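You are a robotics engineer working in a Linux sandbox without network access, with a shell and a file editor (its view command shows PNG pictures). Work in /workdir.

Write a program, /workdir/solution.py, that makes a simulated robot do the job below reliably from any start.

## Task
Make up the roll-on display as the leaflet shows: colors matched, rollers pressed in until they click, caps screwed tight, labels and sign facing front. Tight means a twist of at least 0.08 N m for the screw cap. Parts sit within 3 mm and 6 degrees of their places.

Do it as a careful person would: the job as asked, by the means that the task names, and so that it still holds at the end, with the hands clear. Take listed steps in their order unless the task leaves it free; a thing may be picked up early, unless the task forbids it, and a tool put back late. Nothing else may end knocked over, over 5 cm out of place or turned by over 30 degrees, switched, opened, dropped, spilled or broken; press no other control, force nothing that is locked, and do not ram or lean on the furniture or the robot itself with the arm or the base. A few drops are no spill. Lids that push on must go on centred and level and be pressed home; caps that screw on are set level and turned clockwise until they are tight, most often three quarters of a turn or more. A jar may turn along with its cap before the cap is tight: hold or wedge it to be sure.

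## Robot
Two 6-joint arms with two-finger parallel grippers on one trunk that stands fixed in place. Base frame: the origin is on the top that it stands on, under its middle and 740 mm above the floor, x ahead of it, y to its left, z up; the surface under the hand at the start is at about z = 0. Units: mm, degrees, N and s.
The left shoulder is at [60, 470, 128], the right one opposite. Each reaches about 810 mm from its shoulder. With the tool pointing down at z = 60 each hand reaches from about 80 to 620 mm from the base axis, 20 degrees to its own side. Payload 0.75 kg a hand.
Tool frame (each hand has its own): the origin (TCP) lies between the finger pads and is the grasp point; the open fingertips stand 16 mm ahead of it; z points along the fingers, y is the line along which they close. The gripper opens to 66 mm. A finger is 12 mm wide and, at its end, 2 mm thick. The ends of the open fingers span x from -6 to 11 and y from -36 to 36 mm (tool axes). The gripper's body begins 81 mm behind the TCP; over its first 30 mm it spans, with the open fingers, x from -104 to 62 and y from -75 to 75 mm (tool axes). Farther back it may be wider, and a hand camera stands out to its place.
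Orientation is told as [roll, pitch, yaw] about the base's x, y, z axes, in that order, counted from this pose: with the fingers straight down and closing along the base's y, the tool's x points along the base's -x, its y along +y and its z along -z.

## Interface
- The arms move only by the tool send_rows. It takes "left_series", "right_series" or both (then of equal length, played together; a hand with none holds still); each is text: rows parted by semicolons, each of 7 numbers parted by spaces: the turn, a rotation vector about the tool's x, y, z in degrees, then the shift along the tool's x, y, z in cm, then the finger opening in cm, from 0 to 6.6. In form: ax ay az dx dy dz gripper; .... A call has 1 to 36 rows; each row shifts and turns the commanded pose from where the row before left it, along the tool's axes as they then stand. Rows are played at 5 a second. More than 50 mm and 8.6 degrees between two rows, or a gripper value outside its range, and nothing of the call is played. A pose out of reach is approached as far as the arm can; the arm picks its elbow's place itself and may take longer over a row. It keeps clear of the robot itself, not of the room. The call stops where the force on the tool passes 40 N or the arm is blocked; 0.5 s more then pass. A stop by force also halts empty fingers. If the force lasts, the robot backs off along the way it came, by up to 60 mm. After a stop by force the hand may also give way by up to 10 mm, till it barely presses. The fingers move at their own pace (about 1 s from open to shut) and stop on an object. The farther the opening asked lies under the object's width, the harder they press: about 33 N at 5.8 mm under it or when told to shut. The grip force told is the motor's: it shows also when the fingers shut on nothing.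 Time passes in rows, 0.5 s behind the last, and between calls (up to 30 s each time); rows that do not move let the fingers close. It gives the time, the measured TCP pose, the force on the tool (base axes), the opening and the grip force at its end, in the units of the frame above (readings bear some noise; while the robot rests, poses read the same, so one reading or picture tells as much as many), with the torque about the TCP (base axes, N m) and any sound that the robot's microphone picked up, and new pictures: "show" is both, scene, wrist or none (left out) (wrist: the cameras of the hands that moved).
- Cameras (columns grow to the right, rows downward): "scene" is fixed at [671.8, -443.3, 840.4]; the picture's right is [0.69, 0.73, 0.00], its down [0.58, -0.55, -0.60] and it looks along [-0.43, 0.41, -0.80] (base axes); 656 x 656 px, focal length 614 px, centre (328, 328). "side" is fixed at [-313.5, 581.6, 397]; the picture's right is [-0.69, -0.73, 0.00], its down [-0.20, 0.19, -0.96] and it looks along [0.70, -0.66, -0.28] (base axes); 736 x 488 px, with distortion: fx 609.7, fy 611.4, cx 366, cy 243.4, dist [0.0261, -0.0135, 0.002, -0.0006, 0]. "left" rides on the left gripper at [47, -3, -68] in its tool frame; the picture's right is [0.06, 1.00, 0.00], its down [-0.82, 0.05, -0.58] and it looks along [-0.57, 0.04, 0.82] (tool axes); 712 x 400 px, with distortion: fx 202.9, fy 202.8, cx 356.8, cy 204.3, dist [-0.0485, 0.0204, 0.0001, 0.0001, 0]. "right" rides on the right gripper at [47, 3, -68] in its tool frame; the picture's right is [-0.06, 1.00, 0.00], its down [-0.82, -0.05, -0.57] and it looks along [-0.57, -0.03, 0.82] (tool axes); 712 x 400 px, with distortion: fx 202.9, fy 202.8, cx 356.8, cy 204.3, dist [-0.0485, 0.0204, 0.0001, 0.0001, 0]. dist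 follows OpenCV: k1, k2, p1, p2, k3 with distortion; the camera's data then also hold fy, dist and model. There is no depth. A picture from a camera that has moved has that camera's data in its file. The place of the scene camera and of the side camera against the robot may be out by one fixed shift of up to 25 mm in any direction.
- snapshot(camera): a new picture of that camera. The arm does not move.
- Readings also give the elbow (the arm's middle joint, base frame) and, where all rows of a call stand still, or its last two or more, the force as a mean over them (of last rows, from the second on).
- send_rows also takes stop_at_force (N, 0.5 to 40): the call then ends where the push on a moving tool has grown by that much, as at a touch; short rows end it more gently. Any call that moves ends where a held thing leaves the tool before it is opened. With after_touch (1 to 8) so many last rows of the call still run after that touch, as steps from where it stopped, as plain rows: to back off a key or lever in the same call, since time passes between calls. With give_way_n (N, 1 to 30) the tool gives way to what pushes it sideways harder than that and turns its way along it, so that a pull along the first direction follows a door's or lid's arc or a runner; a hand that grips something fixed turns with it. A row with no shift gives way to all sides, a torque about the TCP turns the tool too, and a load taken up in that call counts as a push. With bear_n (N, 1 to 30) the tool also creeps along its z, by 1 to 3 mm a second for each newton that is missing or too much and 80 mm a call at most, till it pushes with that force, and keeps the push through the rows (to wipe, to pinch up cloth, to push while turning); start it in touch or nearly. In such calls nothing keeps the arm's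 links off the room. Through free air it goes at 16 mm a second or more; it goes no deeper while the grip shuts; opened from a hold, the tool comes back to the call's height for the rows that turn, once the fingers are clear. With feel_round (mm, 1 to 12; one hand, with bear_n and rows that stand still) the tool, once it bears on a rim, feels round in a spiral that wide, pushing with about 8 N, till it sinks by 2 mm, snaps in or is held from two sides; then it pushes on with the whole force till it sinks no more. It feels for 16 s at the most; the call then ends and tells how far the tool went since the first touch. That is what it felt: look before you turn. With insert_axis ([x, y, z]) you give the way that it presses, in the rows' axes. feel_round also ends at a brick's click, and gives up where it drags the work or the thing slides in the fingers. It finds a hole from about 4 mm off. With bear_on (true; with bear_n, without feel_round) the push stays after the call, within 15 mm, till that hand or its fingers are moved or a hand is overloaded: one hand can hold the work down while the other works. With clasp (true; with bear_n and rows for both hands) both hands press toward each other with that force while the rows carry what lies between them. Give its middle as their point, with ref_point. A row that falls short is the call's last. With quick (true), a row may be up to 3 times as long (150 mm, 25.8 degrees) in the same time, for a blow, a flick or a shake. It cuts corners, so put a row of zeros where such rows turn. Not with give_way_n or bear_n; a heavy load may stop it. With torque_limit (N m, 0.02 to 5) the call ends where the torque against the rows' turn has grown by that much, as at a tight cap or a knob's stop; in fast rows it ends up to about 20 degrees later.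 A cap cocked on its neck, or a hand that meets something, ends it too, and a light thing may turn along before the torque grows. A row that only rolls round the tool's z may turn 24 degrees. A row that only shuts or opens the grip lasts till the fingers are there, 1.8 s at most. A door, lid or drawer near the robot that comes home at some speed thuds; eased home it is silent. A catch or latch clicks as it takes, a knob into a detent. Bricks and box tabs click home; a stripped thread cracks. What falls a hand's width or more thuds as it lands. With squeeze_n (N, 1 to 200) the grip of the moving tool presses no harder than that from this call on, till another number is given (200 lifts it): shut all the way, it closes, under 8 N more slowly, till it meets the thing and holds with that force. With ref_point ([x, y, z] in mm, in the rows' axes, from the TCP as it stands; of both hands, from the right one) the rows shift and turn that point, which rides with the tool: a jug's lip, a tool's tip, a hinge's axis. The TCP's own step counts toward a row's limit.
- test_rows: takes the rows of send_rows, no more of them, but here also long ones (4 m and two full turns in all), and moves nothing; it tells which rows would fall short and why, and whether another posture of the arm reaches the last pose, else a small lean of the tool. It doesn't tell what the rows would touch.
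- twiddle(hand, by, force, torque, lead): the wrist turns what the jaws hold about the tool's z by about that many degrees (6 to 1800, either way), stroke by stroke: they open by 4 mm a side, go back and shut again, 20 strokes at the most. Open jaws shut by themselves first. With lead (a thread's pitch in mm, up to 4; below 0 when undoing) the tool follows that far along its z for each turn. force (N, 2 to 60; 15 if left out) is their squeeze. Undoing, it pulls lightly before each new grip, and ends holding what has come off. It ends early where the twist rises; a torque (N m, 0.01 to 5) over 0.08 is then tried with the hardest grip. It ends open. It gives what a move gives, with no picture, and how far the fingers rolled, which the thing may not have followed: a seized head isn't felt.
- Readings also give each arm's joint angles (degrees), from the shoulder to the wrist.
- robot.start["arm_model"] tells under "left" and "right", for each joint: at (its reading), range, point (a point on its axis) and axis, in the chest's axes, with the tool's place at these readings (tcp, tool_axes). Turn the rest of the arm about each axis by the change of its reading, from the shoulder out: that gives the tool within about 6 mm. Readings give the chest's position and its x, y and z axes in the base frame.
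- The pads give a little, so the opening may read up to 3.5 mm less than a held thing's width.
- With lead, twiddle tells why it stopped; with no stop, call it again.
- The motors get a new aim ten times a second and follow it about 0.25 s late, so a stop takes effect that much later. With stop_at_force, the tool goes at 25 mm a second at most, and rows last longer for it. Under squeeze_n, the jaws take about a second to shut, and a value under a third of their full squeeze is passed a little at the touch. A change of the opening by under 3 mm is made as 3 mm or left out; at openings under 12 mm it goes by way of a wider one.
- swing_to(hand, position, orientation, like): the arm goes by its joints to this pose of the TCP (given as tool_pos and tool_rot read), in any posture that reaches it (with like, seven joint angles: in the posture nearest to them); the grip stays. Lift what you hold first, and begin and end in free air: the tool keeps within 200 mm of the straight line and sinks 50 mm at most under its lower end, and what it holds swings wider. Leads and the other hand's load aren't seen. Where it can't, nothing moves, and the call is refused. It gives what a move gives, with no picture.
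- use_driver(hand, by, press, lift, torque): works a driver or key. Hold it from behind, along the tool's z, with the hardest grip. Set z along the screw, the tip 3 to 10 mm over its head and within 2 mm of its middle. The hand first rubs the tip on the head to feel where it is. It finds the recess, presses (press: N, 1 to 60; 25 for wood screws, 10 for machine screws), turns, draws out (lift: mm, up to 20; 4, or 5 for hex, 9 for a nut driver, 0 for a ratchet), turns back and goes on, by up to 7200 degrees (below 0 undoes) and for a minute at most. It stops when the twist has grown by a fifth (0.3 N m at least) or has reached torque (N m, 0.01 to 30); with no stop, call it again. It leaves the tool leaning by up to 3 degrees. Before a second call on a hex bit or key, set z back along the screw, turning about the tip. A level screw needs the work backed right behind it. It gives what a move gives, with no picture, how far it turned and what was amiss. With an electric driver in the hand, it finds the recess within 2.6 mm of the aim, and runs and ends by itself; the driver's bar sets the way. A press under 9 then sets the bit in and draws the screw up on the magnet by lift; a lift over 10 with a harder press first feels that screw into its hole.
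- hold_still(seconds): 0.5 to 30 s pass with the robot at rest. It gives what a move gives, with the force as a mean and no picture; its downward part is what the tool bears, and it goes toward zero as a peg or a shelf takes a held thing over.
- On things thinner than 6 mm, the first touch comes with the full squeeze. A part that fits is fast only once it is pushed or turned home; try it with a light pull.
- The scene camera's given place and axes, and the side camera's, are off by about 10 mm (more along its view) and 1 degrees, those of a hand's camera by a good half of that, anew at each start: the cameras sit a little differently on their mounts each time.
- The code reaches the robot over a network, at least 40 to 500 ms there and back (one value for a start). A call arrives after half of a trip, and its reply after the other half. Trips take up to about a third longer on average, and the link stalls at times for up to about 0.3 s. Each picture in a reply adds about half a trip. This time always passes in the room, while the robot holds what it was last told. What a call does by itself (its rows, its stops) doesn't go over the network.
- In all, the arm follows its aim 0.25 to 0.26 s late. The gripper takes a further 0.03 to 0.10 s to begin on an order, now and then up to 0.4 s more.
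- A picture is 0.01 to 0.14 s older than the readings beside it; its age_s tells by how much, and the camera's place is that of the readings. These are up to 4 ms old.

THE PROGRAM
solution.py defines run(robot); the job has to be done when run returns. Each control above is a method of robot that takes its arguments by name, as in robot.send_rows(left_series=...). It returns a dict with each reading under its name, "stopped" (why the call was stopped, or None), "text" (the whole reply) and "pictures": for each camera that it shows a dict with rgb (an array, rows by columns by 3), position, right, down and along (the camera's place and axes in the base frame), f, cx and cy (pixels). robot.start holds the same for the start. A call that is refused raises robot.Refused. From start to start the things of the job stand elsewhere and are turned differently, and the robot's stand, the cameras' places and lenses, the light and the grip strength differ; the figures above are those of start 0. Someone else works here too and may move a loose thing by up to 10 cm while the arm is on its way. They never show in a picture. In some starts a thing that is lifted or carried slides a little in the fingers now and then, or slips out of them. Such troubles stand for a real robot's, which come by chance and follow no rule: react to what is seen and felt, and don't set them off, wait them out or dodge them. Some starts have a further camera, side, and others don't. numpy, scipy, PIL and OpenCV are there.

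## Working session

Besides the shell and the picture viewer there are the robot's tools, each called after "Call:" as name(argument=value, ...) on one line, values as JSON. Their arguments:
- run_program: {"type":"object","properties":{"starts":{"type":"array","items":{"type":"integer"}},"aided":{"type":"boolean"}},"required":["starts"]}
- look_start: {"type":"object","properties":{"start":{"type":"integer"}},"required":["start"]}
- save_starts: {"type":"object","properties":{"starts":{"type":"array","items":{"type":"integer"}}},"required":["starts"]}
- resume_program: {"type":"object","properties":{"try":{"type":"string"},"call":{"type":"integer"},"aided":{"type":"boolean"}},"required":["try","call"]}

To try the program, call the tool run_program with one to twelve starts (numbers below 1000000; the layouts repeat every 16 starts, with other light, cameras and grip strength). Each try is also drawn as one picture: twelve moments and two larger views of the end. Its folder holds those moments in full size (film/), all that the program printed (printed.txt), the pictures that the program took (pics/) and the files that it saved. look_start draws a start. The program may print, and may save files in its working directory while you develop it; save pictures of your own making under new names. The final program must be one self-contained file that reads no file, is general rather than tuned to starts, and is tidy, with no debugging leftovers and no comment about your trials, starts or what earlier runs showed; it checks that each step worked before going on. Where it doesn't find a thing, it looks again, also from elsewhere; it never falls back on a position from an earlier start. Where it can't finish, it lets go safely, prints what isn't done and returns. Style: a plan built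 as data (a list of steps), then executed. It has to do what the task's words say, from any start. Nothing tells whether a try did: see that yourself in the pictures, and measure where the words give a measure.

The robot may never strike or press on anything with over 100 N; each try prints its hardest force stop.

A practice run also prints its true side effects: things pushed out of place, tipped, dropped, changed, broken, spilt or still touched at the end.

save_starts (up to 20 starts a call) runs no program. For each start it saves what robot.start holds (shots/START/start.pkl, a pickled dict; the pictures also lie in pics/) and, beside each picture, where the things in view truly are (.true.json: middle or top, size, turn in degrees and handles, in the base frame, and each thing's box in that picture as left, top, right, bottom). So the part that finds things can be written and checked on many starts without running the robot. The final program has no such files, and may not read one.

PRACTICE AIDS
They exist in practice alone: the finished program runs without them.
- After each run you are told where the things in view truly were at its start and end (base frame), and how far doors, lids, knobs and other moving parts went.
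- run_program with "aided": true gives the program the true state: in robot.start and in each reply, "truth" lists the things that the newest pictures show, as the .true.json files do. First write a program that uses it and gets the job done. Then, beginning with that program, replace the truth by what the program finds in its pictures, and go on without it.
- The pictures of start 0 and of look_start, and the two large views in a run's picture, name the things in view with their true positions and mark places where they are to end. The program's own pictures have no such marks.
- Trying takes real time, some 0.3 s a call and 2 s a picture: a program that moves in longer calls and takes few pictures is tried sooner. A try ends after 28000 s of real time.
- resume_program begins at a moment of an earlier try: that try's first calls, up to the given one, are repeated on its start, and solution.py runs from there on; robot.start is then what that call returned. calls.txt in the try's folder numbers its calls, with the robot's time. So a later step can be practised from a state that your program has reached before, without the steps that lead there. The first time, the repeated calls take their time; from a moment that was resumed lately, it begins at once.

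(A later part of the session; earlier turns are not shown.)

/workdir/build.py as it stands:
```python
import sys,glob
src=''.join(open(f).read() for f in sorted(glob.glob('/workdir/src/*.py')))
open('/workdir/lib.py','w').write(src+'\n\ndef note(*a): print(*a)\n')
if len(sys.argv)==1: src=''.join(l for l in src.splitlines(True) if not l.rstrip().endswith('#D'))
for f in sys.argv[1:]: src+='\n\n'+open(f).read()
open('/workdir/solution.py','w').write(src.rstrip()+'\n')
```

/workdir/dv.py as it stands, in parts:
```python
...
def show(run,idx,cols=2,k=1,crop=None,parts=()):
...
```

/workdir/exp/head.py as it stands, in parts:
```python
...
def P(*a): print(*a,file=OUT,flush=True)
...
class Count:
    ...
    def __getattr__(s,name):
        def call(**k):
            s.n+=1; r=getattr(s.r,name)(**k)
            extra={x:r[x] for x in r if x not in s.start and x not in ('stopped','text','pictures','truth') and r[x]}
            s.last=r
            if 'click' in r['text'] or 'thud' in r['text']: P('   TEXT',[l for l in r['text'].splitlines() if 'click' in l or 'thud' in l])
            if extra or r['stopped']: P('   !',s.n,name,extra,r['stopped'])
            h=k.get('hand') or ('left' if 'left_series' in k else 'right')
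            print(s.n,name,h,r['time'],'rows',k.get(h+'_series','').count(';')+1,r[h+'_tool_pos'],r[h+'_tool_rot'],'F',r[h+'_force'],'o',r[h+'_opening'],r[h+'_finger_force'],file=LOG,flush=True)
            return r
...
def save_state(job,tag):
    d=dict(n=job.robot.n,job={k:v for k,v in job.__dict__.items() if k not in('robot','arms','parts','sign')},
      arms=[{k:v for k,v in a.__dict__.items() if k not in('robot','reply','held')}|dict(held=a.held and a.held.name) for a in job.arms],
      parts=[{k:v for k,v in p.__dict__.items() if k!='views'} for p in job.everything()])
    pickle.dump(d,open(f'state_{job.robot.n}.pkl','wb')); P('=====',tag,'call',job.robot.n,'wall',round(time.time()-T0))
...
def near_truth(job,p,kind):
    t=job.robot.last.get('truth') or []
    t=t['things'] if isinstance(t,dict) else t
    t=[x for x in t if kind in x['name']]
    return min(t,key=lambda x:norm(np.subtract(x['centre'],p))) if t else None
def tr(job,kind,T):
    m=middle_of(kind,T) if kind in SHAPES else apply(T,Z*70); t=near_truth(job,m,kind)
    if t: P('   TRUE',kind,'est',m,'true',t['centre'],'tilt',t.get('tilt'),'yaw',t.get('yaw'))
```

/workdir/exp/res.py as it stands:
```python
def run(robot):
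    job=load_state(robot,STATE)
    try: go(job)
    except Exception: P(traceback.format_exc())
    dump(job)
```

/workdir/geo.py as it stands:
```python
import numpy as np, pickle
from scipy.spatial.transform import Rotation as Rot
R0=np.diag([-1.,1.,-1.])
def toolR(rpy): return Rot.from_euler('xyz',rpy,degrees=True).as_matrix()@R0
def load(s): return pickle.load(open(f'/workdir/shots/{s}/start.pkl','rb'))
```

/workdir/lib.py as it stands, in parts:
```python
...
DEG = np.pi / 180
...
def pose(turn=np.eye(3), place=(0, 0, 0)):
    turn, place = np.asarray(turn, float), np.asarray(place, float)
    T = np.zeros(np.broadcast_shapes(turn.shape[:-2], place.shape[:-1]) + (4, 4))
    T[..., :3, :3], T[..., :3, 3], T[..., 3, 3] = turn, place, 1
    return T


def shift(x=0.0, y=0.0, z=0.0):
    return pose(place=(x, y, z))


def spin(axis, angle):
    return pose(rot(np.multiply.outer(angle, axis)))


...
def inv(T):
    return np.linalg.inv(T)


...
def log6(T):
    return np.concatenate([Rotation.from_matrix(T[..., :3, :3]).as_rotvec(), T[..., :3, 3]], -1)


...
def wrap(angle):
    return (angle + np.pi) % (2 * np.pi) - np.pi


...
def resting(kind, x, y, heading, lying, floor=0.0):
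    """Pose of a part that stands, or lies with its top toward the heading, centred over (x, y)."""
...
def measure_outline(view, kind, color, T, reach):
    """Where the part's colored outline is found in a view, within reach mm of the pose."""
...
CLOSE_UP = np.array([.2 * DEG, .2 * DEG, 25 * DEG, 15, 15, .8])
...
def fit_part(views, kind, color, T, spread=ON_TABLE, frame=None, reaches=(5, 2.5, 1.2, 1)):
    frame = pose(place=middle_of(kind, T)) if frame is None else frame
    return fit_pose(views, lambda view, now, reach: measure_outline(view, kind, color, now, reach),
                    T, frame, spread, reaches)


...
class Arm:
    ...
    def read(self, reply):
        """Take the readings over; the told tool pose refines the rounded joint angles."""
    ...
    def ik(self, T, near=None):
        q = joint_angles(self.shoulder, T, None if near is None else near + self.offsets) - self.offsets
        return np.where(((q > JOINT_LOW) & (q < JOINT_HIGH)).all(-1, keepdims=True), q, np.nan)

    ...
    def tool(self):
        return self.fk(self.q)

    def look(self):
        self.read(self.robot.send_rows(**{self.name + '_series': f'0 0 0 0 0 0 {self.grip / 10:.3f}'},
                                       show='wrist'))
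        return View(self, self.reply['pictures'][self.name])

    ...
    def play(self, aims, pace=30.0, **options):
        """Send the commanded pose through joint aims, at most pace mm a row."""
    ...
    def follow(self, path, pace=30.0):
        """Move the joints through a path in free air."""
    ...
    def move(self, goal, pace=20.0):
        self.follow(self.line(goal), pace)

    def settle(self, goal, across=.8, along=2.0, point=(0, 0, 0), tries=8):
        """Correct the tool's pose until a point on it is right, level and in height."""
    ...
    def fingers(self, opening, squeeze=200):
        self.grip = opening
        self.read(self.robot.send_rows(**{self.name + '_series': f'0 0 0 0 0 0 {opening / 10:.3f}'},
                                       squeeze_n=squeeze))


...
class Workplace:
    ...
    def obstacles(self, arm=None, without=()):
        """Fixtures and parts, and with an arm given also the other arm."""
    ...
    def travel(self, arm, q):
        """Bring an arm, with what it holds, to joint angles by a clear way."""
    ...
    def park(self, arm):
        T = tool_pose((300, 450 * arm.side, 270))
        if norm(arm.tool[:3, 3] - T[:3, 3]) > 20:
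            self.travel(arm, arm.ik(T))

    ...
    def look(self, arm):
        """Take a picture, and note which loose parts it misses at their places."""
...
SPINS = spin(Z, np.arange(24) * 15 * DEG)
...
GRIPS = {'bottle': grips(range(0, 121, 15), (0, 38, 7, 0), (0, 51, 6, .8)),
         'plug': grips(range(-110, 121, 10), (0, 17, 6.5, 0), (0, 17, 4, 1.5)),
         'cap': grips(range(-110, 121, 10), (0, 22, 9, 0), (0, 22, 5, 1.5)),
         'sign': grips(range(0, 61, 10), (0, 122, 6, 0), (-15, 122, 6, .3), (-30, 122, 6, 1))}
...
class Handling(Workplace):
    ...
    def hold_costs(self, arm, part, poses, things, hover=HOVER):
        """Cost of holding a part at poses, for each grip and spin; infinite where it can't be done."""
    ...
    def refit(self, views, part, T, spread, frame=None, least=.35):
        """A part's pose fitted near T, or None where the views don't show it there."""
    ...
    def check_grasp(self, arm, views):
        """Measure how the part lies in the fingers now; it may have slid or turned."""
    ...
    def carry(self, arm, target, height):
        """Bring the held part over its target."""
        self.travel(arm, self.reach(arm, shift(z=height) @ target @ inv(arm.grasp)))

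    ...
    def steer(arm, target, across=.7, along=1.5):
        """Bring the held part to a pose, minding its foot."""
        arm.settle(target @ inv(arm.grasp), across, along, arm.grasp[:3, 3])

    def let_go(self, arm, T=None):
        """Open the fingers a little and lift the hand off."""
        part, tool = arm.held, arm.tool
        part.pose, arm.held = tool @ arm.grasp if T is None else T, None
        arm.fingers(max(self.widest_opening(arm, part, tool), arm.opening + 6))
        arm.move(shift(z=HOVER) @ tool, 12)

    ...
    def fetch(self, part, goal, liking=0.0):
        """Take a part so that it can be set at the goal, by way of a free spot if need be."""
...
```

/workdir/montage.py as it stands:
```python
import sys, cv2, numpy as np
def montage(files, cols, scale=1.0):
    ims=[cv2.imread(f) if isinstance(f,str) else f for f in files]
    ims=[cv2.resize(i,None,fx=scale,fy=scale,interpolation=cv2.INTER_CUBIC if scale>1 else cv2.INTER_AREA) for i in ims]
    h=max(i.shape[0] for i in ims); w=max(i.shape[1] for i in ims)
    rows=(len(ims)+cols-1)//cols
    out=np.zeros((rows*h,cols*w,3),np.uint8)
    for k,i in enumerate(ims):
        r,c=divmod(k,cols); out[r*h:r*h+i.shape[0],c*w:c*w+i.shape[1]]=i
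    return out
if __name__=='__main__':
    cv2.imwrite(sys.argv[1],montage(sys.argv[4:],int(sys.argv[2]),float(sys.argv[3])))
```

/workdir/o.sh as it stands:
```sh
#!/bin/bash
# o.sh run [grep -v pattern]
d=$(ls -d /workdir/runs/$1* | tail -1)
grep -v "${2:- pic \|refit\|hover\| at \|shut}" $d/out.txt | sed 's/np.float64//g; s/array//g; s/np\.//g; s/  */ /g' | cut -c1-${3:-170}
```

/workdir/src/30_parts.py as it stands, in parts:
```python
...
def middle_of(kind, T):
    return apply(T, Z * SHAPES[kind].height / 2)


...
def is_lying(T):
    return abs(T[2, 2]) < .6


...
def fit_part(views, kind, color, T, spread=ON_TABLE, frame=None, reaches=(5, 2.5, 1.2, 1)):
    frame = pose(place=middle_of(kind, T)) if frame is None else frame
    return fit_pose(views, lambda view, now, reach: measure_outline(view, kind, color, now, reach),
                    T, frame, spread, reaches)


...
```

```bash
cd /workdir && python3 - <<'E'
p='/workdir/exp/head.py'; s=open(p).read()
s=s.replace("if x not in s.start and x not in ('stopped','text','pictures','truth') and r[x]}","if x not in s.start and x not in ('stopped','text','pictures','truth') and 'mean force' not in x and 'joints allow' not in x and r[x]}")
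open(p,'w').write(s)
E
sed -n '47,51p' runs/019_start0/log.txt; cat > t7.py <<'E'
from dv import *
A,rack,V,extra=show('019_start0',[10,11,20,21],2,1.6,(160,560,60,330))
E
python3 t7.py
```

```text
250 send_rows right 493.8 rows 9 [144.2, -4.5, 87.3] [-1.1, -1.6, 2.5] F [0.0, 0.6, -3.1] o 29.1 32.2
251 send_rows right 498.6 rows 20 [352.1, -174.9, 100.2] [0.3, 1.6, 92.3] F [0.3, -0.9, -0.2] o 29.1 33.6
252 send_rows right 499.7 rows 2 [351.5, -175.2, 93.3] [0.2, 1.6, 92.2] F [0.0, 0.4, 13.1] o 29.1 32.7
253 send_rows right 500.7 rows 1 [351.6, -175.0, 93.2] [0.1, 1.6, 92.1] F [0.6, 0.0, 13.1] o 29.1 32.7
254 send_rows right 503.6 rows 9 [352.9, -142.3, 78.8] [0.7, 31.5, 91.8] F [-5.0, -8.2, 5.6] o 29.1 33.2
```

View /workdir/v/m1.png

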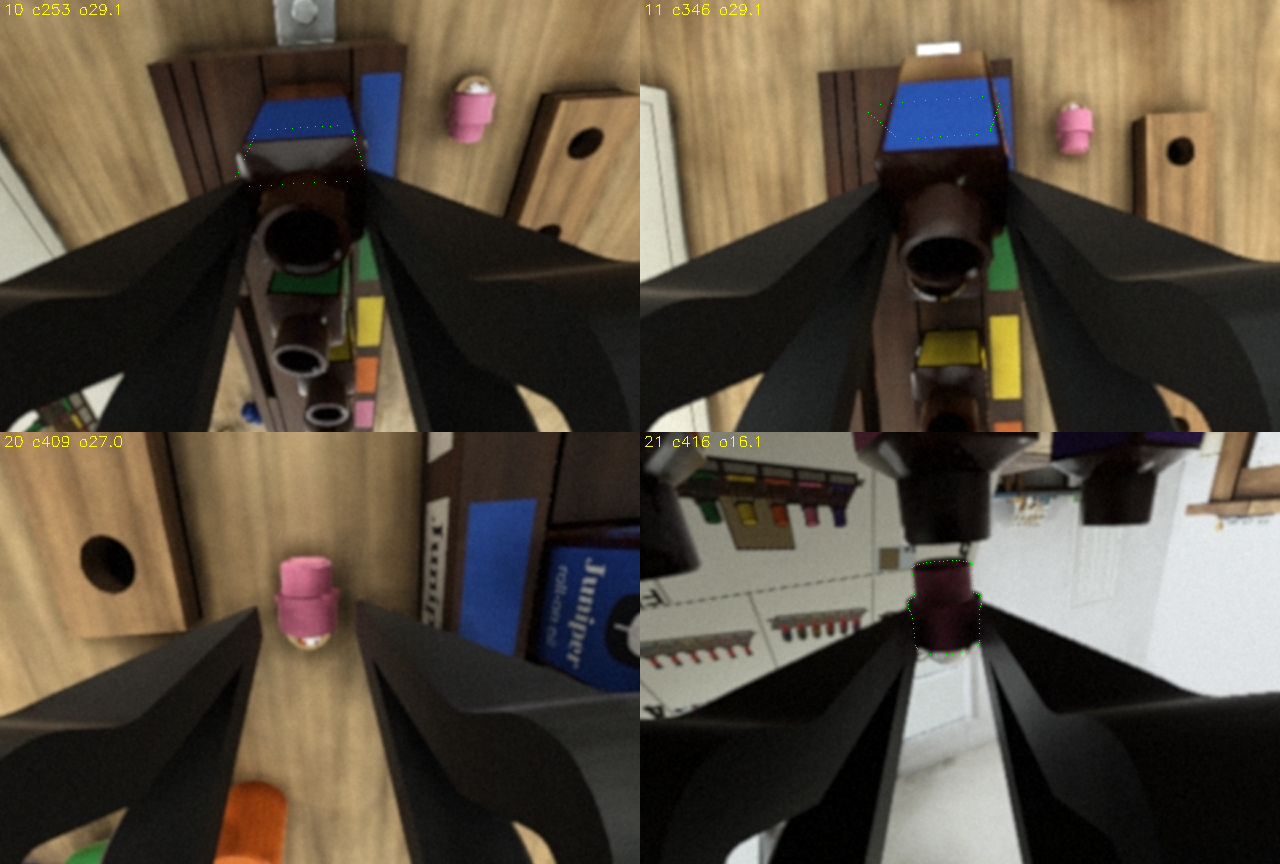

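```bash
cd /workdir && cat > exp/g.py <<'E'
STATE='/workdir/runs/019_start0/state_397.pkl'
def go(job):
    c=1; plug,bottle=job.parts['plug',c],job.parts['bottle',c]
    tilts=GRIPS['plug'][1]
    leg=job.fetch(plug,bottle.pose@shift(z=67),np.where(tilts<0,2,0)); arm=leg.arm
    job.check_grasp(arm,[job.look(arm)])
    job.carry(arm,leg.target,9+25)
    job.steer(arm,shift(z=9+5)@leg.target,.6,1)
    view=job.look(arm); tr(job,'plug',arm.tool@arm.grasp); tr(job,'bottle',bottle.pose)
    job.target=leg.target.copy()
    save_state(job,'over')
    for h in np.arange(11,-6,-2):
        arm.move(shift(z=h)@job.target@inv(arm.grasp),6)
        P(h,(arm.tool@arm.grasp)[:3,3]-job.target[:3,3],arm.force)
    view=job.look(arm); tr(job,'plug',arm.tool@arm.grasp); tr(job,'bottle',bottle.pose)
    P(job.robot.last['text'])
E
python3 build.py exp/head.py exp/res.py exp/g.py
```

```text
(no output)
```

Call:
resume_program(try="019_start0", call=397, aided=true)

```text
start 0: the program ran to its end; ended at 751 s after 36 calls; force stops 0; side effects: ro roller1 is still touched; picture: runs/020_start0/film.png
truly, at the start (base frame, mm): lavender oil bottle middle [389.0, 362.0, 38.0], turned -126.0 degrees; rose oil bottle middle [455.0, 13.0, 38.0], turned -28.0 degrees; orange oil bottle middle [214.0, 190.0, 38.0], turned 60.0 degrees; lemon oil bottle middle [252.0, 262.0, 38.0], turned 94.0 degrees; mint oil bottle middle [318.0, 281.0, 38.0], turned -136.0 degrees; juniper oil bottle middle [498.0, 329.0, 38.0], turned 65.0 degrees; wooden sign middle [431.0, -367.0, 76.0], turned -83.0 degrees; roller plug middle [92.0, -247.0, 9.0], turned 52.0 degrees; screw cap middle [344.0, -364.0, 17.0], turned -128.0 degrees; roller plug middle [279.0, -177.0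, 9.0], turned -29.0 degrees; screw cap middle [142.0, -363.0, 17.0], turned -100.0 degrees; roller plug middle [388.0, 196.0, 9.0], turned -7.0 degrees; screw cap middle [249.0, -263.0, 17.0], turned -86.0 degrees; roller plug middle [463.0, 144.0, 9.0], turned -138.0 degrees; screw cap middle [307.0, -447.0, 17.0], turned -125.0 degrees; roller plug middle [457.0, -81.0, 9.0], turned 33.0 degrees
truly, at the end (base frame, mm): lavender oil bottle middle [350.0, 115.0, 46.0], turned -90.0 degrees; rose oil bottle middle [349.0, 57.0, 47.0], turned -90.0 degrees; orange oil bottle middle [351.0, -1.0, 46.0], turned -90.0 degrees; lemon oil bottle middle [350.0, -59.0, 46.0], turned -90.0 degrees; mint oil bottle middle [350.0, -117.0, 46.0], turned -90.0 degrees; juniper oil bottle middle [280.0, -80.0, 15.0], turned -109.0 degrees; wooden sign middle [431.0, -367.0, 76.0], turned -83.0 degrees; roller plug middle [92.0, -247.0, 9.0], turned 52.0 degrees; screw cap middle [344.0, -364.0, 17.0], turned -128.0 degrees; roller plug middle [347.0, 56.0, 90.0], turned -160.0 degrees; screw cap middle [142.0, -363.0, 17.0], turned -100.0 degrees; roller plug middle [388.0, 196.0, 9.0], turned -7.0 degrees; screw cap middle [249.0, -263.0, 17.0], turned -86.0 degrees; roller plug middle [463.0, 144.0, 9.0], turned -138.0 degrees; screw cap middle [307.0, -447.0, 17.0], turned -125.0 degrees; roller plug middle [457.0, -81.0, 9.0], turned 33.0 degrees
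```

```bash
cd /workdir && ./o.sh 020 'pic \|hover' 260 | tail -60
```

```text
locate rose plug [((0.87), ([ 281.3, -175.4, 8.3]), True_), ((0.87), ([ 281.2, -175.3, 8.1]), True_)]
end 0.76
end 1.42
plan rose plug right direct 3.81 tilts [-14, 80] q [ 47.3 8.8 124.1 14.4 38.7 125. ] [ 75.2 35.5 97.9 62.1 -50.1 -42.8] [351.9 58.5 75. ]
 refit rose plug 57 0.91
 refit rose plug 43 0.91
 at [0.1 0.2 0.1] [ 0.7 -0.5 1.2] 16.10600547160196
 shut 16.1 33.2
 refit rose plug 32 0.9
 in hand [ 0. 5.9 -0.2] [ 0.3 -0.1 1.3] 16.1
 TRUE plug est [351.7 58.6 102.3] true [347.0, 55.0, 101.0] tilt 6 yaw -159.0
 TRUE bottle est [351.9 58.5 46. ] true [350.0, 57.0, 46.0] tilt 0 yaw -90.0
===== over call 423 wall 117
11 [-0. -0.1 10.2] [-0.3 -0.5 1.2]
9 [-0. 0.5 9.8] [-0.5 0.1 0. ]
7 [-0.8 0.4 10.4] [0.9 1.4 4.7]
5 [-0.1 1. 9.7] [ 0.1 -4.1 4.5]
3 [-0.4 1.1 3.2] [0.4 2.4 3.1]
1 [-0.4 0.8 3.1] [0.1 1.6 3.9]
-1 [0.6 0.2 3.2] [-0.5 -2.8 5.9]
-3 [0.6 0.5 3. ] [ 1.4 -0.5 7.9]
-5 [0.6 0.5 2.9] [-0.2 -2.1 9.4]
missed? lemon plug False
 TRUE plug est [352.3 59. 91.3] true [347.0, 56.0, 90.0] tilt 7 yaw -160.0
 TRUE bottle est [351.9 58.5 46. ] true [349.0, 56.0, 47.0] tilt 2 yaw -90.0
time: 750.5
left_tool_pos: [293.3, 448.5, 270.8]
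left_tool_rot: [-1.0, 0.4, 1.5]
left_force: [0.4, 0.7, 0.5]
left_mean force: [0.96, -0.22, -0.41]
left_ft_torque: [0.0, -0.04, 0.02]
left_opening: 66.0
left_finger_force: 0.1
left_joint angles: [4.4, -22.8, 0.0, 104.6, 1.0, 98.6, 5.9]
left_elbow: [-0.9, 474.8, 428.0]
right_tool_pos: [337.4, 58.5, 97.4]
right_tool_rot: [-25.9, -85.9, 57.5]
right_force: [-0.6, -1.3, 8.7]
right_mean force: [0.67, -1.91, 9.18]
right_ft_torque: [-0.02, -0.07, -0.01]
right_opening: 16.1
right_finger_force: 32.8
right_joint angles: [75.8, 37.9, 0.0, 98.7, 55.7, -57.4, -36.5]
right_elbow: [117.0, -246.1, 328.0]
right joints allow a turn about the tool's z of: [210.0, -140.0]
chest position: [0.0, 0.0, 128.1]
chest axes: [[1.0, 0.0, 0.0001], [0.0, 1.0, 0.0], [-0.0001, 0.0, 1.0]]
```

```bash
cd /workdir && cat > exp/g.py <<'E'
STATE='/workdir/runs/020_start0/state_423.pkl'
def go(job):
    c=1; plug,bottle=job.parts['plug',c],job.parts['bottle',c]; arm=job.arms[1]
    target=shift(2,1.5,0)@job.target
    for h in (11,7,3,0,-3):
        arm.move(shift(z=h)@target@inv(arm.grasp),6)
        P(h,(arm.tool@arm.grasp)[:3,3]-target[:3,3],arm.force)
    arm.follow([arm.q])
    job.let_go(arm,shift(z=2)@job.target)
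    view=job.look(arm); tr(job,'plug',plug.pose); tr(job,'bottle',bottle.pose)
    seat=bottle.pose@shift(z=69)
    G=GRIPS['plug'][0][11]
    costs=job.hold_costs(arm,plug,seat,job.obstacles(without=[plug]))[11]
    P(costs)
    src=seat@SPINS[costs.argmin()]; goal=src@G
    job.travel(arm,arm.ik(shift(z=30)@goal))
    arm.fingers(30)
    arm.settle(shift(z=20)@goal)
    view=job.look(arm); s=job.refit([view],plug,src,CLOSE_UP); tr(job,'plug',s); b=job.refit([view],bottle,bottle.pose,CLOSE_UP); tr(job,'bottle',b)
    goal=s@G
    arm.settle(shift(z=10)@goal); arm.settle(goal); job.goal=goal
    save_state(job,'grip')
    arm.fingers(0); P(arm.opening,arm.force)
    for h in np.arange(-2,-20,-2):
        arm.move(shift(z=h)@goal,6)
        P(h,arm.tool[:3,3]-goal[:3,3],arm.force,arm.opening)
        if arm.force[2]>30: break
    arm.move(goal,6); arm.fingers(30); arm.move(shift(z=25)@goal)
    view=job.look(arm); s=job.refit([view],plug,src,CLOSE_UP); tr(job,'plug',s); tr(job,'bottle',bottle.pose)
E
python3 build.py exp/head.py exp/res.py exp/g.py
```

```text
(no output)
```

Call:
resume_program(try="020_start0", call=423, aided=true)

```text
start 0: the program ran to its end; ended at 751 s after 9 calls; force stops 0; side effects: none; picture: runs/021_start0/film.png
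truly, at the start (base frame, mm): lavender oil bottle middle [389.0, 362.0, 38.0], turned -126.0 degrees; rose oil bottle middle [455.0, 13.0, 38.0], turned -28.0 degrees; orange oil bottle middle [214.0, 190.0, 38.0], turned 60.0 degrees; lemon oil bottle middle [252.0, 262.0, 38.0], turned 94.0 degrees; mint oil bottle middle [318.0, 281.0, 38.0], turned -136.0 degrees; juniper oil bottle middle [498.0, 329.0, 38.0], turned 65.0 degrees; wooden sign middle [431.0, -367.0, 76.0], turned -83.0 degrees; roller plug middle [92.0, -247.0, 9.0], turned 52.0 degrees; screw cap middle [344.0, -364.0, 17.0], turned -128.0 degrees; roller plug middle [279.0, -177.0, 9.0], turned -29.0 degrees; screw cap middle [142.0, -363.0, 17.0], turned -100.0 degrees; roller plug middle [388.0, 196.0, 9.0], turned -7.0 degrees; screw cap middle [249.0, -263.0, 17.0], turned -86.0 degrees; roller plug middle [463.0, 144.0, 9.0], turned -138.0 degrees; screw cap middle [307.0, -447.0, 17.0], turned -125.0 degrees; roller plug middle [457.0, -81.0, 9.0], turned 33.0 degrees
truly, at the end (base frame, mm): lavender oil bottle middle [350.0, 115.0, 46.0], turned -90.0 degrees; rose oil bottle middle [350.0, 58.0, 46.0], turned -89.0 degrees; orange oil bottle middle [351.0, -1.0, 46.0], turned -90.0 degrees; lemon oil bottle middle [350.0, -59.0, 46.0], turned -90.0 degrees; mint oil bottle middle [350.0, -117.0, 46.0], turned -90.0 degrees; juniper oil bottle middle [280.0, -80.0, 15.0], turned -109.0 degrees; wooden sign middle [431.0, -367.0, 76.0], turned -83.0 degrees; roller plug middle [92.0, -247.0, 9.0], turned 52.0 degrees; screw cap middle [344.0, -364.0, 17.0], turned -128.0 degrees; roller plug middle [350.0, 58.0, 90.0], turned -157.0 degrees; screw cap middle [142.0, -363.0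, 17.0], turned -100.0 degrees; roller plug middle [388.0, 196.0, 9.0], turned -7.0 degrees; screw cap middle [249.0, -263.0, 17.0], turned -86.0 degrees; roller plug middle [463.0, 144.0, 9.0], turned -138.0 degrees; screw cap middle [307.0, -447.0, 17.0], turned -125.0 degrees; roller plug middle [457.0, -81.0, 9.0], turned 33.0 degrees
```

```bash
cd /workdir && ./o.sh 021 'pic \|hover' 260 | tail -60
```

```text
11 [-0.7 0.9 10.7] [-1. -3.2 1.2]
7 [ 0.5 -0.5 6.7] [0.8 0.8 1. ]
3 [-1. 0.5 4.6] [-2.1 -3. 1.5]
0 [-0.2 0.7 3.4] [-0.8 -2.9 4.4]
-3 [0.6 0.6 3. ] [-1. -1.6 5.5]
 TRUE plug est [351.9 58.5 90.5] true [350.0, 58.0, 90.0] tilt 0 yaw -157.0
 TRUE bottle est [351.9 58.5 46. ] true [350.0, 58.0, 46.0] tilt 0 yaw -89.0
[inf inf inf inf inf inf inf inf inf inf inf inf inf inf inf inf inf inf inf inf inf inf inf inf]
Traceback (most recent call last):
 File "solution.py", line 1879, in run
 try: go(job)
 ~~^^^^^
 File "solution.py", line 1899, in go
 job.travel(arm,arm.ik(shift(z=30)@goal))
 ~~~~~~~~~~^^^^^^^^^^^^^^^^^^^^^^^^^^^^^^
 File "solution.py", line 1222, in travel
 arm.follow(find_route(arm, q, self.obstacles(arm), () if arm.held else self.risks(), load, level),
 ~~~~~~~~~~^^^^^^^^^^^^^^^^^^^^^^^^^^^^^^^^^^^^^^^^^^^^^^^^^^^^^^^^^^^^^^^^^^^^^^^^^^^^
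 File "solution.py", line 1105, in find_route
 raise Trouble(f'no clear way for the {arm.name} arm')
<run_path>.Trouble: no clear way for the right arm
```

```bash
cd /workdir && cat > exp/g.py <<'E'
STATE='/workdir/runs/020_start0/state_423.pkl'
def go(job):
    c=1; plug,bottle=job.parts['plug',c],job.parts['bottle',c]; arm=job.arms[1]; arm.held=None; arm.aim=None; arm.grip=arm.opening
    seat=plug.pose=bottle.pose@shift(z=69)
    job.park(arm); arm=job.arms[0]
    G=GRIPS['plug'][0][11]
    costs=job.hold_costs(arm,plug,seat,job.obstacles(without=[plug]))[11]
    P(costs)
    src=seat@SPINS[costs.argmin()]; goal=src@G
    job.travel(arm,arm.ik(shift(z=30)@goal))
    arm.fingers(30)
    arm.settle(shift(z=20)@goal)
    view=job.look(arm); s=job.refit([view],plug,src,CLOSE_UP); tr(job,'plug',s); b=job.refit([view],bottle,bottle.pose,CLOSE_UP); P(b)
    goal=s@G
    arm.settle(shift(z=10)@goal); arm.settle(goal); job.goal=goal
    save_state(job,'grip')
    arm.fingers(0); P(arm.opening,arm.force)
    for h in np.arange(-2,-20,-2):
        arm.move(shift(z=h)@goal,6)
        P(h,arm.tool[:3,3]-goal[:3,3],arm.force,arm.opening)
        if arm.force[2]>30: break
    arm.move(goal,6); arm.fingers(30); arm.move(shift(z=25)@goal)
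    view=job.look(arm); s=job.refit([view],plug,src,CLOSE_UP); tr(job,'plug',s); tr(job,'bottle',bottle.pose)
E
python3 build.py exp/head.py exp/res.py exp/g.py
```

```text
(no output)
```

Call:
resume_program(try="021_start0", call=432, aided=true)

```text
start 0: the program ran to its end; ended at 798 s after 31 calls; force stops 0; side effects: none; picture: runs/022_start0/film.png
truly, at the start (base frame, mm): lavender oil bottle middle [389.0, 362.0, 38.0], turned -126.0 degrees; rose oil bottle middle [455.0, 13.0, 38.0], turned -28.0 degrees; orange oil bottle middle [214.0, 190.0, 38.0], turned 60.0 degrees; lemon oil bottle middle [252.0, 262.0, 38.0], turned 94.0 degrees; mint oil bottle middle [318.0, 281.0, 38.0], turned -136.0 degrees; juniper oil bottle middle [498.0, 329.0, 38.0], turned 65.0 degrees; wooden sign middle [431.0, -367.0, 76.0], turned -83.0 degrees; roller plug middle [92.0, -247.0, 9.0], turned 52.0 degrees; screw cap middle [344.0, -364.0, 17.0], turned -128.0 degrees; roller plug middle [279.0, -177.0, 9.0], turned -29.0 degrees; screw cap middle [142.0, -363.0, 17.0], turned -100.0 degrees; roller plug middle [388.0, 196.0, 9.0], turned -7.0 degrees; screw cap middle [249.0, -263.0, 17.0], turned -86.0 degrees; roller plug middle [463.0, 144.0, 9.0], turned -138.0 degrees; screw cap middle [307.0, -447.0, 17.0], turned -125.0 degrees; roller plug middle [457.0, -81.0, 9.0], turned 33.0 degrees
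truly, at the end (base frame, mm): lavender oil bottle middle [350.0, 115.0, 46.0], turned -90.0 degrees; rose oil bottle middle [350.0, 58.0, 46.0], turned -90.0 degrees; orange oil bottle middle [351.0, -1.0, 46.0], turned -90.0 degrees; lemon oil bottle middle [350.0, -59.0, 46.0], turned -90.0 degrees; mint oil bottle middle [350.0, -117.0, 46.0], turned -90.0 degrees; juniper oil bottle middle [280.0, -80.0, 15.0], turned -109.0 degrees; wooden sign middle [431.0, -367.0, 76.0], turned -83.0 degrees; roller plug middle [92.0, -247.0, 9.0], turned 52.0 degrees; screw cap middle [344.0, -364.0, 17.0], turned -128.0 degrees; roller plug middle [350.0, 58.0, 89.0], turned -158.0 degrees; screw cap middle [142.0, -363.0, 17.0], turned -100.0 degrees; roller plug middle [388.0, 196.0, 9.0], turned -7.0 degrees; screw cap middle [249.0, -263.0, 17.0], turned -86.0 degrees; roller plug middle [463.0, 144.0, 9.0], turned -138.0 degrees; screw cap middle [307.0, -447.0, 17.0], turned -125.0 degrees; roller plug middle [457.0, -81.0, 9.0], turned 33.0 degrees
```

```bash
cd /workdir && ./o.sh 022 'pic \|hover' 260 | tail -60
```

```text
[0.8 0.8 0.9 0.9 0.9 1. 1. 1.1 inf 1.9 1.1 1. 1. 0.9 0.9 0.9 0.8 0.8 0.8 0.8 0.8 0.8 0.8 0.8]
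 refit rose plug 35 0.66
 TRUE plug est [352. 59. 89.7] true [350.0, 58.0, 90.0] tilt 0 yaw -157.0
 refit rose bottle 0 0.66
None
===== grip call 440 wall 13
16.1 [ 3.5 -3.2 -0.3]
-2 [ 0.3 -0.4 -0. ] [ 2. -3. 12.6] 16.1
-4 [ 0.3 -0.5 -0. ] [ 2. -2.6 12.8] 16.1
-6 [ 0.6 -0.8 -0.1] [ 2. -2.5 15.7] 16.1
-8 [ 0.6 -1.2 -0.3] [ 0.4 -0.6 17.2] 16.1
 ! 446 send_rows {'heard': 'snap'} None
-10 [ 0.4 -0.9 -1.3] [ 0.8 0.4 17.9] 16.1
-12 [ 0.5 -1.1 -1.3] [-0.5 0.5 19. ] 16.1
-14 [ 0.5 -1.1 -1.3] [-0.8 -0.5 21.8] 16.1
-16 [ 0. -0.8 -1.4] [ 0. -1.1 19.5] 16.1
-18 [ 0.2 -1.1 -1.4] [-2.5 4.4 18.3] 16.1
 refit rose plug 41 0.74
 TRUE plug est [351.8 59.9 90.3] true [350.0, 58.0, 89.0] tilt 0 yaw -158.0
 TRUE bottle est [351.9 58.5 46. ] true [350.0, 58.0, 46.0] tilt 0 yaw -90.0
```

```bash
cd /workdir && cat > exp/g.py <<'E'
STATE='/workdir/runs/022_start0/state_440.pkl'
def go(job):
    job.robot.n=463
    c=1; cap,bottle=job.parts['cap',c],job.parts['bottle',c]; arm=job.arms[0]; arm.aim=None
    job.parts['bottle',5].pose=resting('bottle',282,-78,-19*DEG,True); job.parts['bottle',5].seated=True
    job.parts['plug',1].seated=True
    tilts=GRIPS['cap'][1]
    leg=job.fetch(cap,bottle.pose@shift(z=64),np.abs(tilts)/5); arm=leg.arm
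    job.check_grasp(arm,[job.look(arm)])
    job.carry(arm,leg.target,30+25)
    job.steer(arm,shift(z=30+8)@leg.target,.6,1)
    view=job.look(arm); job.check_grasp(arm,[view]); tr(job,'cap',arm.tool@arm.grasp); tr(job,'bottle',bottle.pose)
    b=job.refit([view],bottle,bottle.pose,CLOSE_UP); P(b)
    job.target=leg.target.copy()
    save_state(job,'over')
    for h in np.r_[30,24,18,14,10:-10:-2]:
        arm.move(shift(z=h)@job.target@inv(arm.grasp),6)
        P(h,(arm.tool@arm.grasp)[:3,3]-job.target[:3,3],arm.force)
        if arm.force[2]>12: break
    view=job.look(arm); tr(job,'cap',arm.tool@arm.grasp); tr(job,'bottle',bottle.pose)
    save_state(job,'on')
    r=job.robot.twiddle(hand=arm.name,by=900,force=20,torque=.12,lead=3); P(r['text'])
    arm.read(r); arm.aim=None; arm.grip=arm.opening
    view=job.look(arm); tr(job,'cap',arm.tool@arm.grasp); tr(job,'bottle',bottle.pose)
E
python3 build.py exp/head.py exp/res.py exp/g.py
```

```text
(no output)
```

Call:
resume_program(try="022_start0", call=463, aided=true)

```text
start 0: the program ran to its end; ended at 818 s after 7 calls; force stops 0; side effects: none; picture: runs/023_start0/film.png
truly, at the start (base frame, mm): lavender oil bottle middle [389.0, 362.0, 38.0], turned -126.0 degrees; rose oil bottle middle [455.0, 13.0, 38.0], turned -28.0 degrees; orange oil bottle middle [214.0, 190.0, 38.0], turned 60.0 degrees; lemon oil bottle middle [252.0, 262.0, 38.0], turned 94.0 degrees; mint oil bottle middle [318.0, 281.0, 38.0], turned -136.0 degrees; juniper oil bottle middle [498.0, 329.0, 38.0], turned 65.0 degrees; wooden sign middle [431.0, -367.0, 76.0], turned -83.0 degrees; roller plug middle [92.0, -247.0, 9.0], turned 52.0 degrees; screw cap middle [344.0, -364.0, 17.0], turned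 -128.0 degrees; roller plug middle [279.0, -177.0, 9.0], turned -29.0 degrees; screw cap middle [142.0, -363.0, 17.0], turned -100.0 degrees; roller plug middle [388.0, 196.0, 9.0], turned -7.0 degrees; screw cap middle [249.0, -263.0, 17.0], turned -86.0 degrees; roller plug middle [463.0, 144.0, 9.0], turned -138.0 degrees; screw cap middle [307.0, -447.0, 17.0], turned -125.0 degrees; roller plug middle [457.0, -81.0, 9.0], turned 33.0 degrees
truly, at the end (base frame, mm): lavender oil bottle middle [350.0, 115.0, 46.0], turned -90.0 degrees; rose oil bottle middle [350.0, 58.0, 46.0], turned -90.0 degrees; orange oil bottle middle [351.0, -1.0, 46.0], turned -90.0 degrees; lemon oil bottle middle [350.0, -59.0, 46.0], turned -90.0 degrees; mint oil bottle middle [350.0, -117.0, 46.0], turned -90.0 degrees; juniper oil bottle middle [280.0, -80.0, 15.0], turned -109.0 degrees; wooden sign middle [431.0, -367.0, 76.0], turned -83.0 degrees; roller plug middle [92.0, -247.0, 9.0], turned 52.0 degrees; screw cap middle [344.0, -364.0, 17.0], turned -128.0 degrees; roller plug middle [350.0, 58.0, 89.0], turned -158.0 degrees; screw cap middle [142.0, -363.0, 17.0], turned -100.0 degrees; roller plug middle [388.0, 196.0, 9.0], turned -7.0 degrees; screw cap middle [249.0, -263.0, 17.0], turned -86.0 degrees; roller plug middle [463.0, 144.0, 9.0], turned -138.0 degrees; screw cap middle [307.0, -447.0, 17.0], turned -125.0 degrees; roller plug middle [457.0, -81.0, 9.0], turned 33.0 degrees
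```

```bash
cd /workdir && ./o.sh 023 'pic \|hover\|^right_\|^chest' 360 | tail -80
```

```text
locate rose cap [((0.83), ([ 144.3, -360.8, 16.7]), False_), ((0.8), ([ 140.6, -361.1, 13.2]), True_)]
plan rose cap right direct 5.82 tilts [-20, -20] q [ 54.4 -10.2 146.7 -2.3 64.3 -4.5] [ 55.9 44.7 47.5 14.7 76.1 126.5] [351.9 58.5 72. ]
 refit rose cap 0 0.92
Traceback (most recent call last):
 File "solution.py", line 1879, in run
 try: go(job)
 ~~^^^^^
 File "solution.py", line 1891, in go
 leg=job.fetch(cap,bottle.pose@shift(z=64),abs(tilts)/5); arm=leg.arm
 File "solution.py", line 1760, in fetch
 self.pick(part, leg)
 ~~~~~~~~~^^^^^^^^^^^
 File "solution.py", line 1620, in pick
 raise Trouble(f'the {part.name} has left its place')
<run_path>.Trouble: the rose cap has left its place
```

```bash
cd /workdir && cat > t7.py <<'E'
from dv import *
A,rack,V,extra=show('023_start0',[0,1],2,2.5,(250,470,60,260),[('cap',1)])
view=V[1]; kind,color='cap',1; T=extra['cap',1]
for reach in (5,2.5,1): print(len(measure_outline(view,kind,color,T,reach)[0]))
print(fit_part([view],kind,color,T,CLOSE_UP))
print(fit_part([view],kind,color,T,CLOSE_UP,None,(5,)))
print(T)
E
python3 t7.py
```

```text
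51
51
54
(array([[   0.96,    0.27,   -0.  ,  144.92],
       [  -0.27,    0.96,   -0.  , -362.61],
       [   0.  ,    0.  ,    1.  ,   -0.37],
       [   0.  ,    0.  ,    0.  ,    1.  ]]), np.int64(30))
(array([[   0.85,    0.52,   -0.  ,  145.09],
       [  -0.52,    0.85,   -0.  , -362.69],
       [   0.  ,    0.  ,    1.  ,   -0.42],
       [   0.  ,    0.  ,    0.  ,    1.  ]]), np.int64(0))
[[   1.      0.04   -0.    144.33]
 [  -0.04    1.     -0.   -360.77]
 [   0.      0.      1.     -0.31]
 [   0.      0.      0.      1.  ]]
```

View /workdir/v/m1.png

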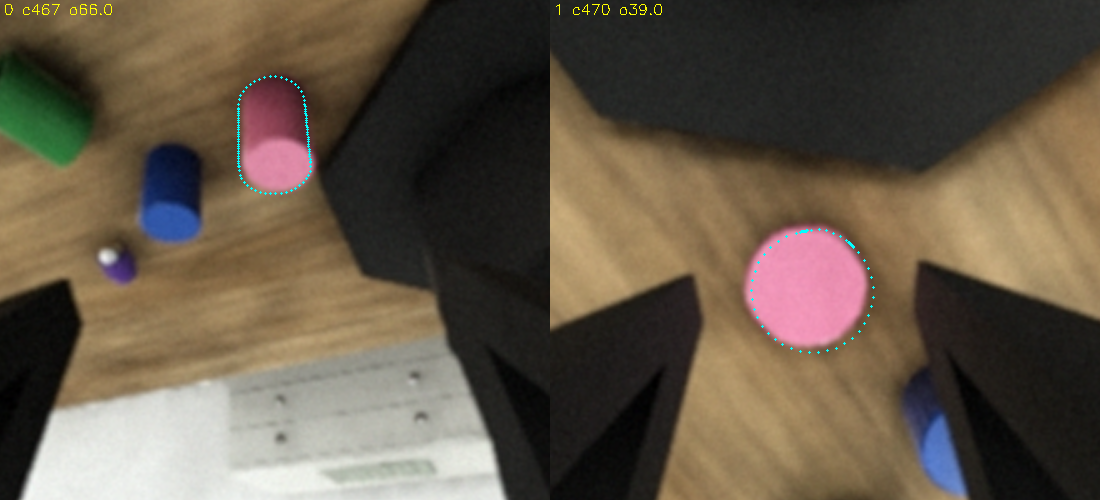

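```bash
cd /workdir && python3 - <<'E'
p='/workdir/src/30_parts.py'; s=open(p).read()
s=s.replace("""    frame = pose(place=middle_of(kind, T)) if frame is None else frame
""","""    if frame is None:
        frame = pose(place=middle_of(kind, T))
        spread = spread * [1, 1, 1 if kind == 'bottle' or is_lying(T) else .004, 1, 1, 1]
""")
open(p,'w').write(s)
E
sed -i 's/np.abs(tilts)\/5/np.abs(tilts)\/1/' exp/g.py; python3 build.py exp/head.py exp/res.py exp/g.py
```

```text
(no output)
```

Call:
resume_program(try="022_start0", call=463, aided=true)

```text
start 0: the program ran to its end; ended at 931 s after 60 calls; force stops 0; side effects: ro cap1 is still touched; picture: runs/024_start0/film.png
truly, at the start (base frame, mm): lavender oil bottle middle [389.0, 362.0, 38.0], turned -126.0 degrees; rose oil bottle middle [455.0, 13.0, 38.0], turned -28.0 degrees; orange oil bottle middle [214.0, 190.0, 38.0], turned 60.0 degrees; lemon oil bottle middle [252.0, 262.0, 38.0], turned 94.0 degrees; mint oil bottle middle [318.0, 281.0, 38.0], turned -136.0 degrees; juniper oil bottle middle [498.0, 329.0, 38.0], turned 65.0 degrees; wooden sign middle [431.0, -367.0, 76.0], turned -83.0 degrees; roller plug middle [92.0, -247.0, 9.0], turned 52.0 degrees; screw cap middle [344.0, -364.0, 17.0], turned -128.0 degrees; roller plug middle [279.0, -177.0, 9.0], turned -29.0 degrees; screw cap middle [142.0, -363.0, 17.0], turned -100.0 degrees; roller plug middle [388.0, 196.0, 9.0], turned -7.0 degrees; screw cap middle [249.0, -263.0, 17.0], turned -86.0 degrees; roller plug middle [463.0, 144.0, 9.0], turned -138.0 degrees; screw cap middle [307.0, -447.0, 17.0], turned -125.0 degrees; roller plug middle [457.0, -81.0, 9.0], turned 33.0 degrees
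truly, at the end (base frame, mm): lavender oil bottle middle [350.0, 115.0, 46.0], turned -90.0 degrees; rose oil bottle middle [350.0, 57.0, 46.0], turned -91.0 degrees; orange oil bottle middle [351.0, -1.0, 46.0], turned -90.0 degrees; lemon oil bottle middle [350.0, -59.0, 46.0], turned -90.0 degrees; mint oil bottle middle [350.0, -117.0, 46.0], turned -90.0 degrees; juniper oil bottle middle [280.0, -80.0, 15.0], turned -109.0 degrees; wooden sign middle [431.0, -367.0, 76.0], turned -83.0 degrees; roller plug middle [92.0, -247.0, 9.0], turned 52.0 degrees; screw cap middle [344.0, -364.0, 17.0], turned -128.0 degrees; roller plug middle [350.0, 57.0, 89.0], turned -159.0 degrees; screw cap middle [350.0, 57.0, 93.0], turned -20.0 degrees; roller plug middle [388.0, 196.0, 9.0], turned -7.0 degrees; screw cap middle [249.0, -263.0, 17.0], turned -86.0 degrees; roller plug middle [463.0, 144.0, 9.0], turned -138.0 degrees; screw cap middle [307.0, -447.0, 17.0], turned -125.0 degrees; roller plug middle [457.0, -81.0, 9.0], turned 33.0 degrees
```

```bash
cd /workdir && ./o.sh 024 'pic \|hover\|^right_\|^chest' 360 | tail -80
```

```text
locate rose cap [((0.87), ([ 141.3, -360.8, 12.8]), False_), ((0.82), ([ 140.1, -360.7, 12.6]), True_)]
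plan rose cap right relay 5.31 tilts [-20, -20] q [ 55.8 -9.7 147.3 -2.5 63.2 -5.2] [74.3 41.6 67.2 12.9 87. 39.6] [140. 0. 0.]
 refit rose cap 52 0.88
 refit rose cap 55 0.92
 at [-0.1 0.3 0.2] [-0.4 -0.3 0.7] 24.878310031464963
 shut 25.5 32.9
 refit rose cap 46 0.95
 in hand [ 0.1 -0. 0. ] [ 1.2 0.1 -1.2] 25.5
 touch 3.0 [-0. 0.9 3.1] [-0.1 0.9 1.1]
 touch 0.5 [-0.5 -0.5 -1.2] [ 0.2 2.8 -0.5]
 touch -2.0 [-0.7 -0.2 -1.1] [-0.8 -3.9 0.2]
 touch -4.5 [-0.7 0. -1.7] [-0.1 -5.6 5.1]
 touch -7.0 [-0.7 0.6 -1.8] [-0.3 -3.2 9.7]
locate rose cap [((0.89), ([140.1, 1.1, 14.3]), False_), ((0.65), ([143. , -2.9, 13.8]), True_)]
plan rose cap left direct 0.93 tilts [0, 0] q [-79.7 30.8 84.2 -1. 65.3 -80.9] [-54.5 32.4 66.4 -1. 81.5 4.3] [351.9 58.5 72. ]
 refit rose cap 45 0.81
 refit rose cap 30 0.91
 at [-0.1 0. 0.1] [-0.2 0.4 1. ] 26.51928374729073
 shut 25.5 32.9
 refit rose cap 34 0.94
 in hand [ 0.3 -1.3 0. ] [ 3.4 -0. -4.1] 25.5
 refit rose cap 33 0.9
 in hand [0.2 0.5 0. ] [-0.1 0.1 0.2] 25.5
 TRUE cap est [352.3 58.6 127.8] true [351.0, 57.0, 129.0] tilt 1 yaw 169.0
 TRUE bottle est [351.9 58.5 46. ] true [350.0, 58.0, 46.0] tilt 0 yaw -90.0
 refit rose bottle 0 0.43
None
===== over call 510 wall 34
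30 [-1.3 -0.1 29.4] [ 4.4 -5.4 0.6]
24 [ 1. 0.6 24.3] [ 1. -2. 1.7]
18 [-0. 0.1 19.3] [ 0.1 -0.6 1.7]
14 [ 0.2 -0.5 15.1] [ 0.3 -2.3 1.8]
10 [ 0.3 -0.6 11.3] [ 0.9 -1.2 1.9]
8 [ 0. -0. 8.5] [ 0.4 -0.6 1. ]
6 [ 0.5 -0.6 6.1] [-0.9 0.5 0.4]
4 [-0. -0.2 4. ] [ 1.4 -1.3 3.8]
2 [-0. -0.1 4. ] [ 4.2 -5.1 1.8]
0 [-0.3 0. 3.7] [-0.4 -1.7 12.8]
 TRUE cap est [351.7 58.6 92.8] true [350.0, 57.0, 94.0] tilt 0 yaw 169.0
 TRUE bottle est [351.9 58.5 46. ] true [350.0, 57.0, 46.0] tilt 0 yaw -90.0
===== on call 521 wall 40
 ! 522 twiddle {'fingers rolled': 191.0, 'strokes': 5} the arm has no room for the strokes
time: 929.7
left_tool_pos: [350.2, 57.3, 113.2]
left_tool_rot: [0.5, -1.8, 130.2]
left_force: [0.4, -0.4, 1.0]
left_ft_torque: [-0.05, -0.05, 0.02]
left_opening: 26.0
left_finger_force: 18.7
left_joint angles: [54.6, 32.8, 0.0, 63.9, 0.6, 85.0, -175.2]
left_elbow: [183.0, 297.1, 347.9]
fingers rolled: 191.0
strokes: 5
stopped: the arm has no room for the strokes
 TRUE cap est [356.6 52.2 102.3] true [350.0, 57.0, 93.0] tilt 0 yaw -20.0
 TRUE bottle est [351.9 58.5 46. ] true [350.0, 57.0, 46.0] tilt 0 yaw -91.0
```

```bash
cd /workdir && cat > exp/g.py <<'E'
STATE='/workdir/runs/024_start0/state_521.pkl'
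def go(job):
    c=1; cap,bottle=job.parts['cap',c],job.parts['bottle',c]; arm=job.arms[0]
    T=arm.tool@arm.grasp
    arm.follow([arm.q]); arm.fingers(36); arm.held=None; cap.pose=T
    here=arm.tool
    for stroke in range(2):
        q=arm.q.copy(); q[5]=-160*DEG; arm.follow([q]); arm.settle(here@spin(Z,wrap(log6(inv(here)@arm.tool)[2])))
        arm.fingers(0,15); P('shut',arm.opening,arm.reply['left_finger_force'],arm.reply['left_ft_torque'])
        for k in range(16):
            aim=arm.aim.copy(); aim[5]+=20*DEG
            arm.play([aim]); tq=arm.reply['left_ft_torque']
            job.look(arm); t=near_truth(job,middle_of('cap',T),'cap'); b=near_truth(job,bottle.middle,'bottle')
            P(round(arm.q[5]/DEG),tq[2],arm.reply['left_ft_torque'][2],arm.force,round(arm.tool[2,3],1),t['centre'],t['yaw'],b['yaw'],b['centre'][2])
            if abs(tq[2])>.2: return
        arm.fingers(36)
E
python3 build.py exp/head.py exp/res.py exp/g.py
```

```text
(no output)
```

Call:
resume_program(try="024_start0", call=521, aided=true)

```text
start 0: the program ran to its end; ended at 1001 s after 73 calls; force stops 0; side effects: ro cap1 is still touched; picture: runs/025_start0/film.png
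truly, at the start (base frame, mm): lavender oil bottle middle [389.0, 362.0, 38.0], turned -126.0 degrees; rose oil bottle middle [455.0, 13.0, 38.0], turned -28.0 degrees; orange oil bottle middle [214.0, 190.0, 38.0], turned 60.0 degrees; lemon oil bottle middle [252.0, 262.0, 38.0], turned 94.0 degrees; mint oil bottle middle [318.0, 281.0, 38.0], turned -136.0 degrees; juniper oil bottle middle [498.0, 329.0, 38.0], turned 65.0 degrees; wooden sign middle [431.0, -367.0, 76.0], turned -83.0 degrees; roller plug middle [92.0, -247.0, 9.0], turned 52.0 degrees; screw cap middle [344.0, -364.0, 17.0], turned -128.0 degrees; roller plug middle [279.0, -177.0, 9.0], turned -29.0 degrees; screw cap middle [142.0, -363.0, 17.0], turned -100.0 degrees; roller plug middle [388.0, 196.0, 9.0], turned -7.0 degrees; screw cap middle [249.0, -263.0, 17.0], turned -86.0 degrees; roller plug middle [463.0, 144.0, 9.0], turned -138.0 degrees; screw cap middle [307.0, -447.0, 17.0], turned -125.0 degrees; roller plug middle [457.0, -81.0, 9.0], turned 33.0 degrees
truly, at the end (base frame, mm): lavender oil bottle middle [350.0, 115.0, 46.0], turned -90.0 degrees; rose oil bottle middle [347.0, 55.0, 48.0], turned -90.0 degrees; orange oil bottle middle [351.0, -1.0, 46.0], turned -90.0 degrees; lemon oil bottle middle [350.0, -59.0, 46.0], turned -90.0 degrees; mint oil bottle middle [350.0, -117.0, 46.0], turned -90.0 degrees; juniper oil bottle middle [280.0, -80.0, 15.0], turned -109.0 degrees; wooden sign middle [431.0, -367.0, 76.0], turned -83.0 degrees; roller plug middle [92.0, -247.0, 9.0], turned 52.0 degrees; screw cap middle [344.0, -364.0, 17.0], turned -128.0 degrees; roller plug middle [343.0, 52.0, 90.0], turned -158.0 degrees; screw cap middle [343.0, 52.0,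 91.0], turned -11.0 degrees; roller plug middle [388.0, 196.0, 9.0], turned -7.0 degrees; screw cap middle [249.0, -263.0, 17.0], turned -86.0 degrees; roller plug middle [463.0, 144.0, 9.0], turned -138.0 degrees; screw cap middle [307.0, -447.0, 17.0], turned -125.0 degrees; roller plug middle [457.0, -81.0, 9.0], turned 33.0 degrees
```

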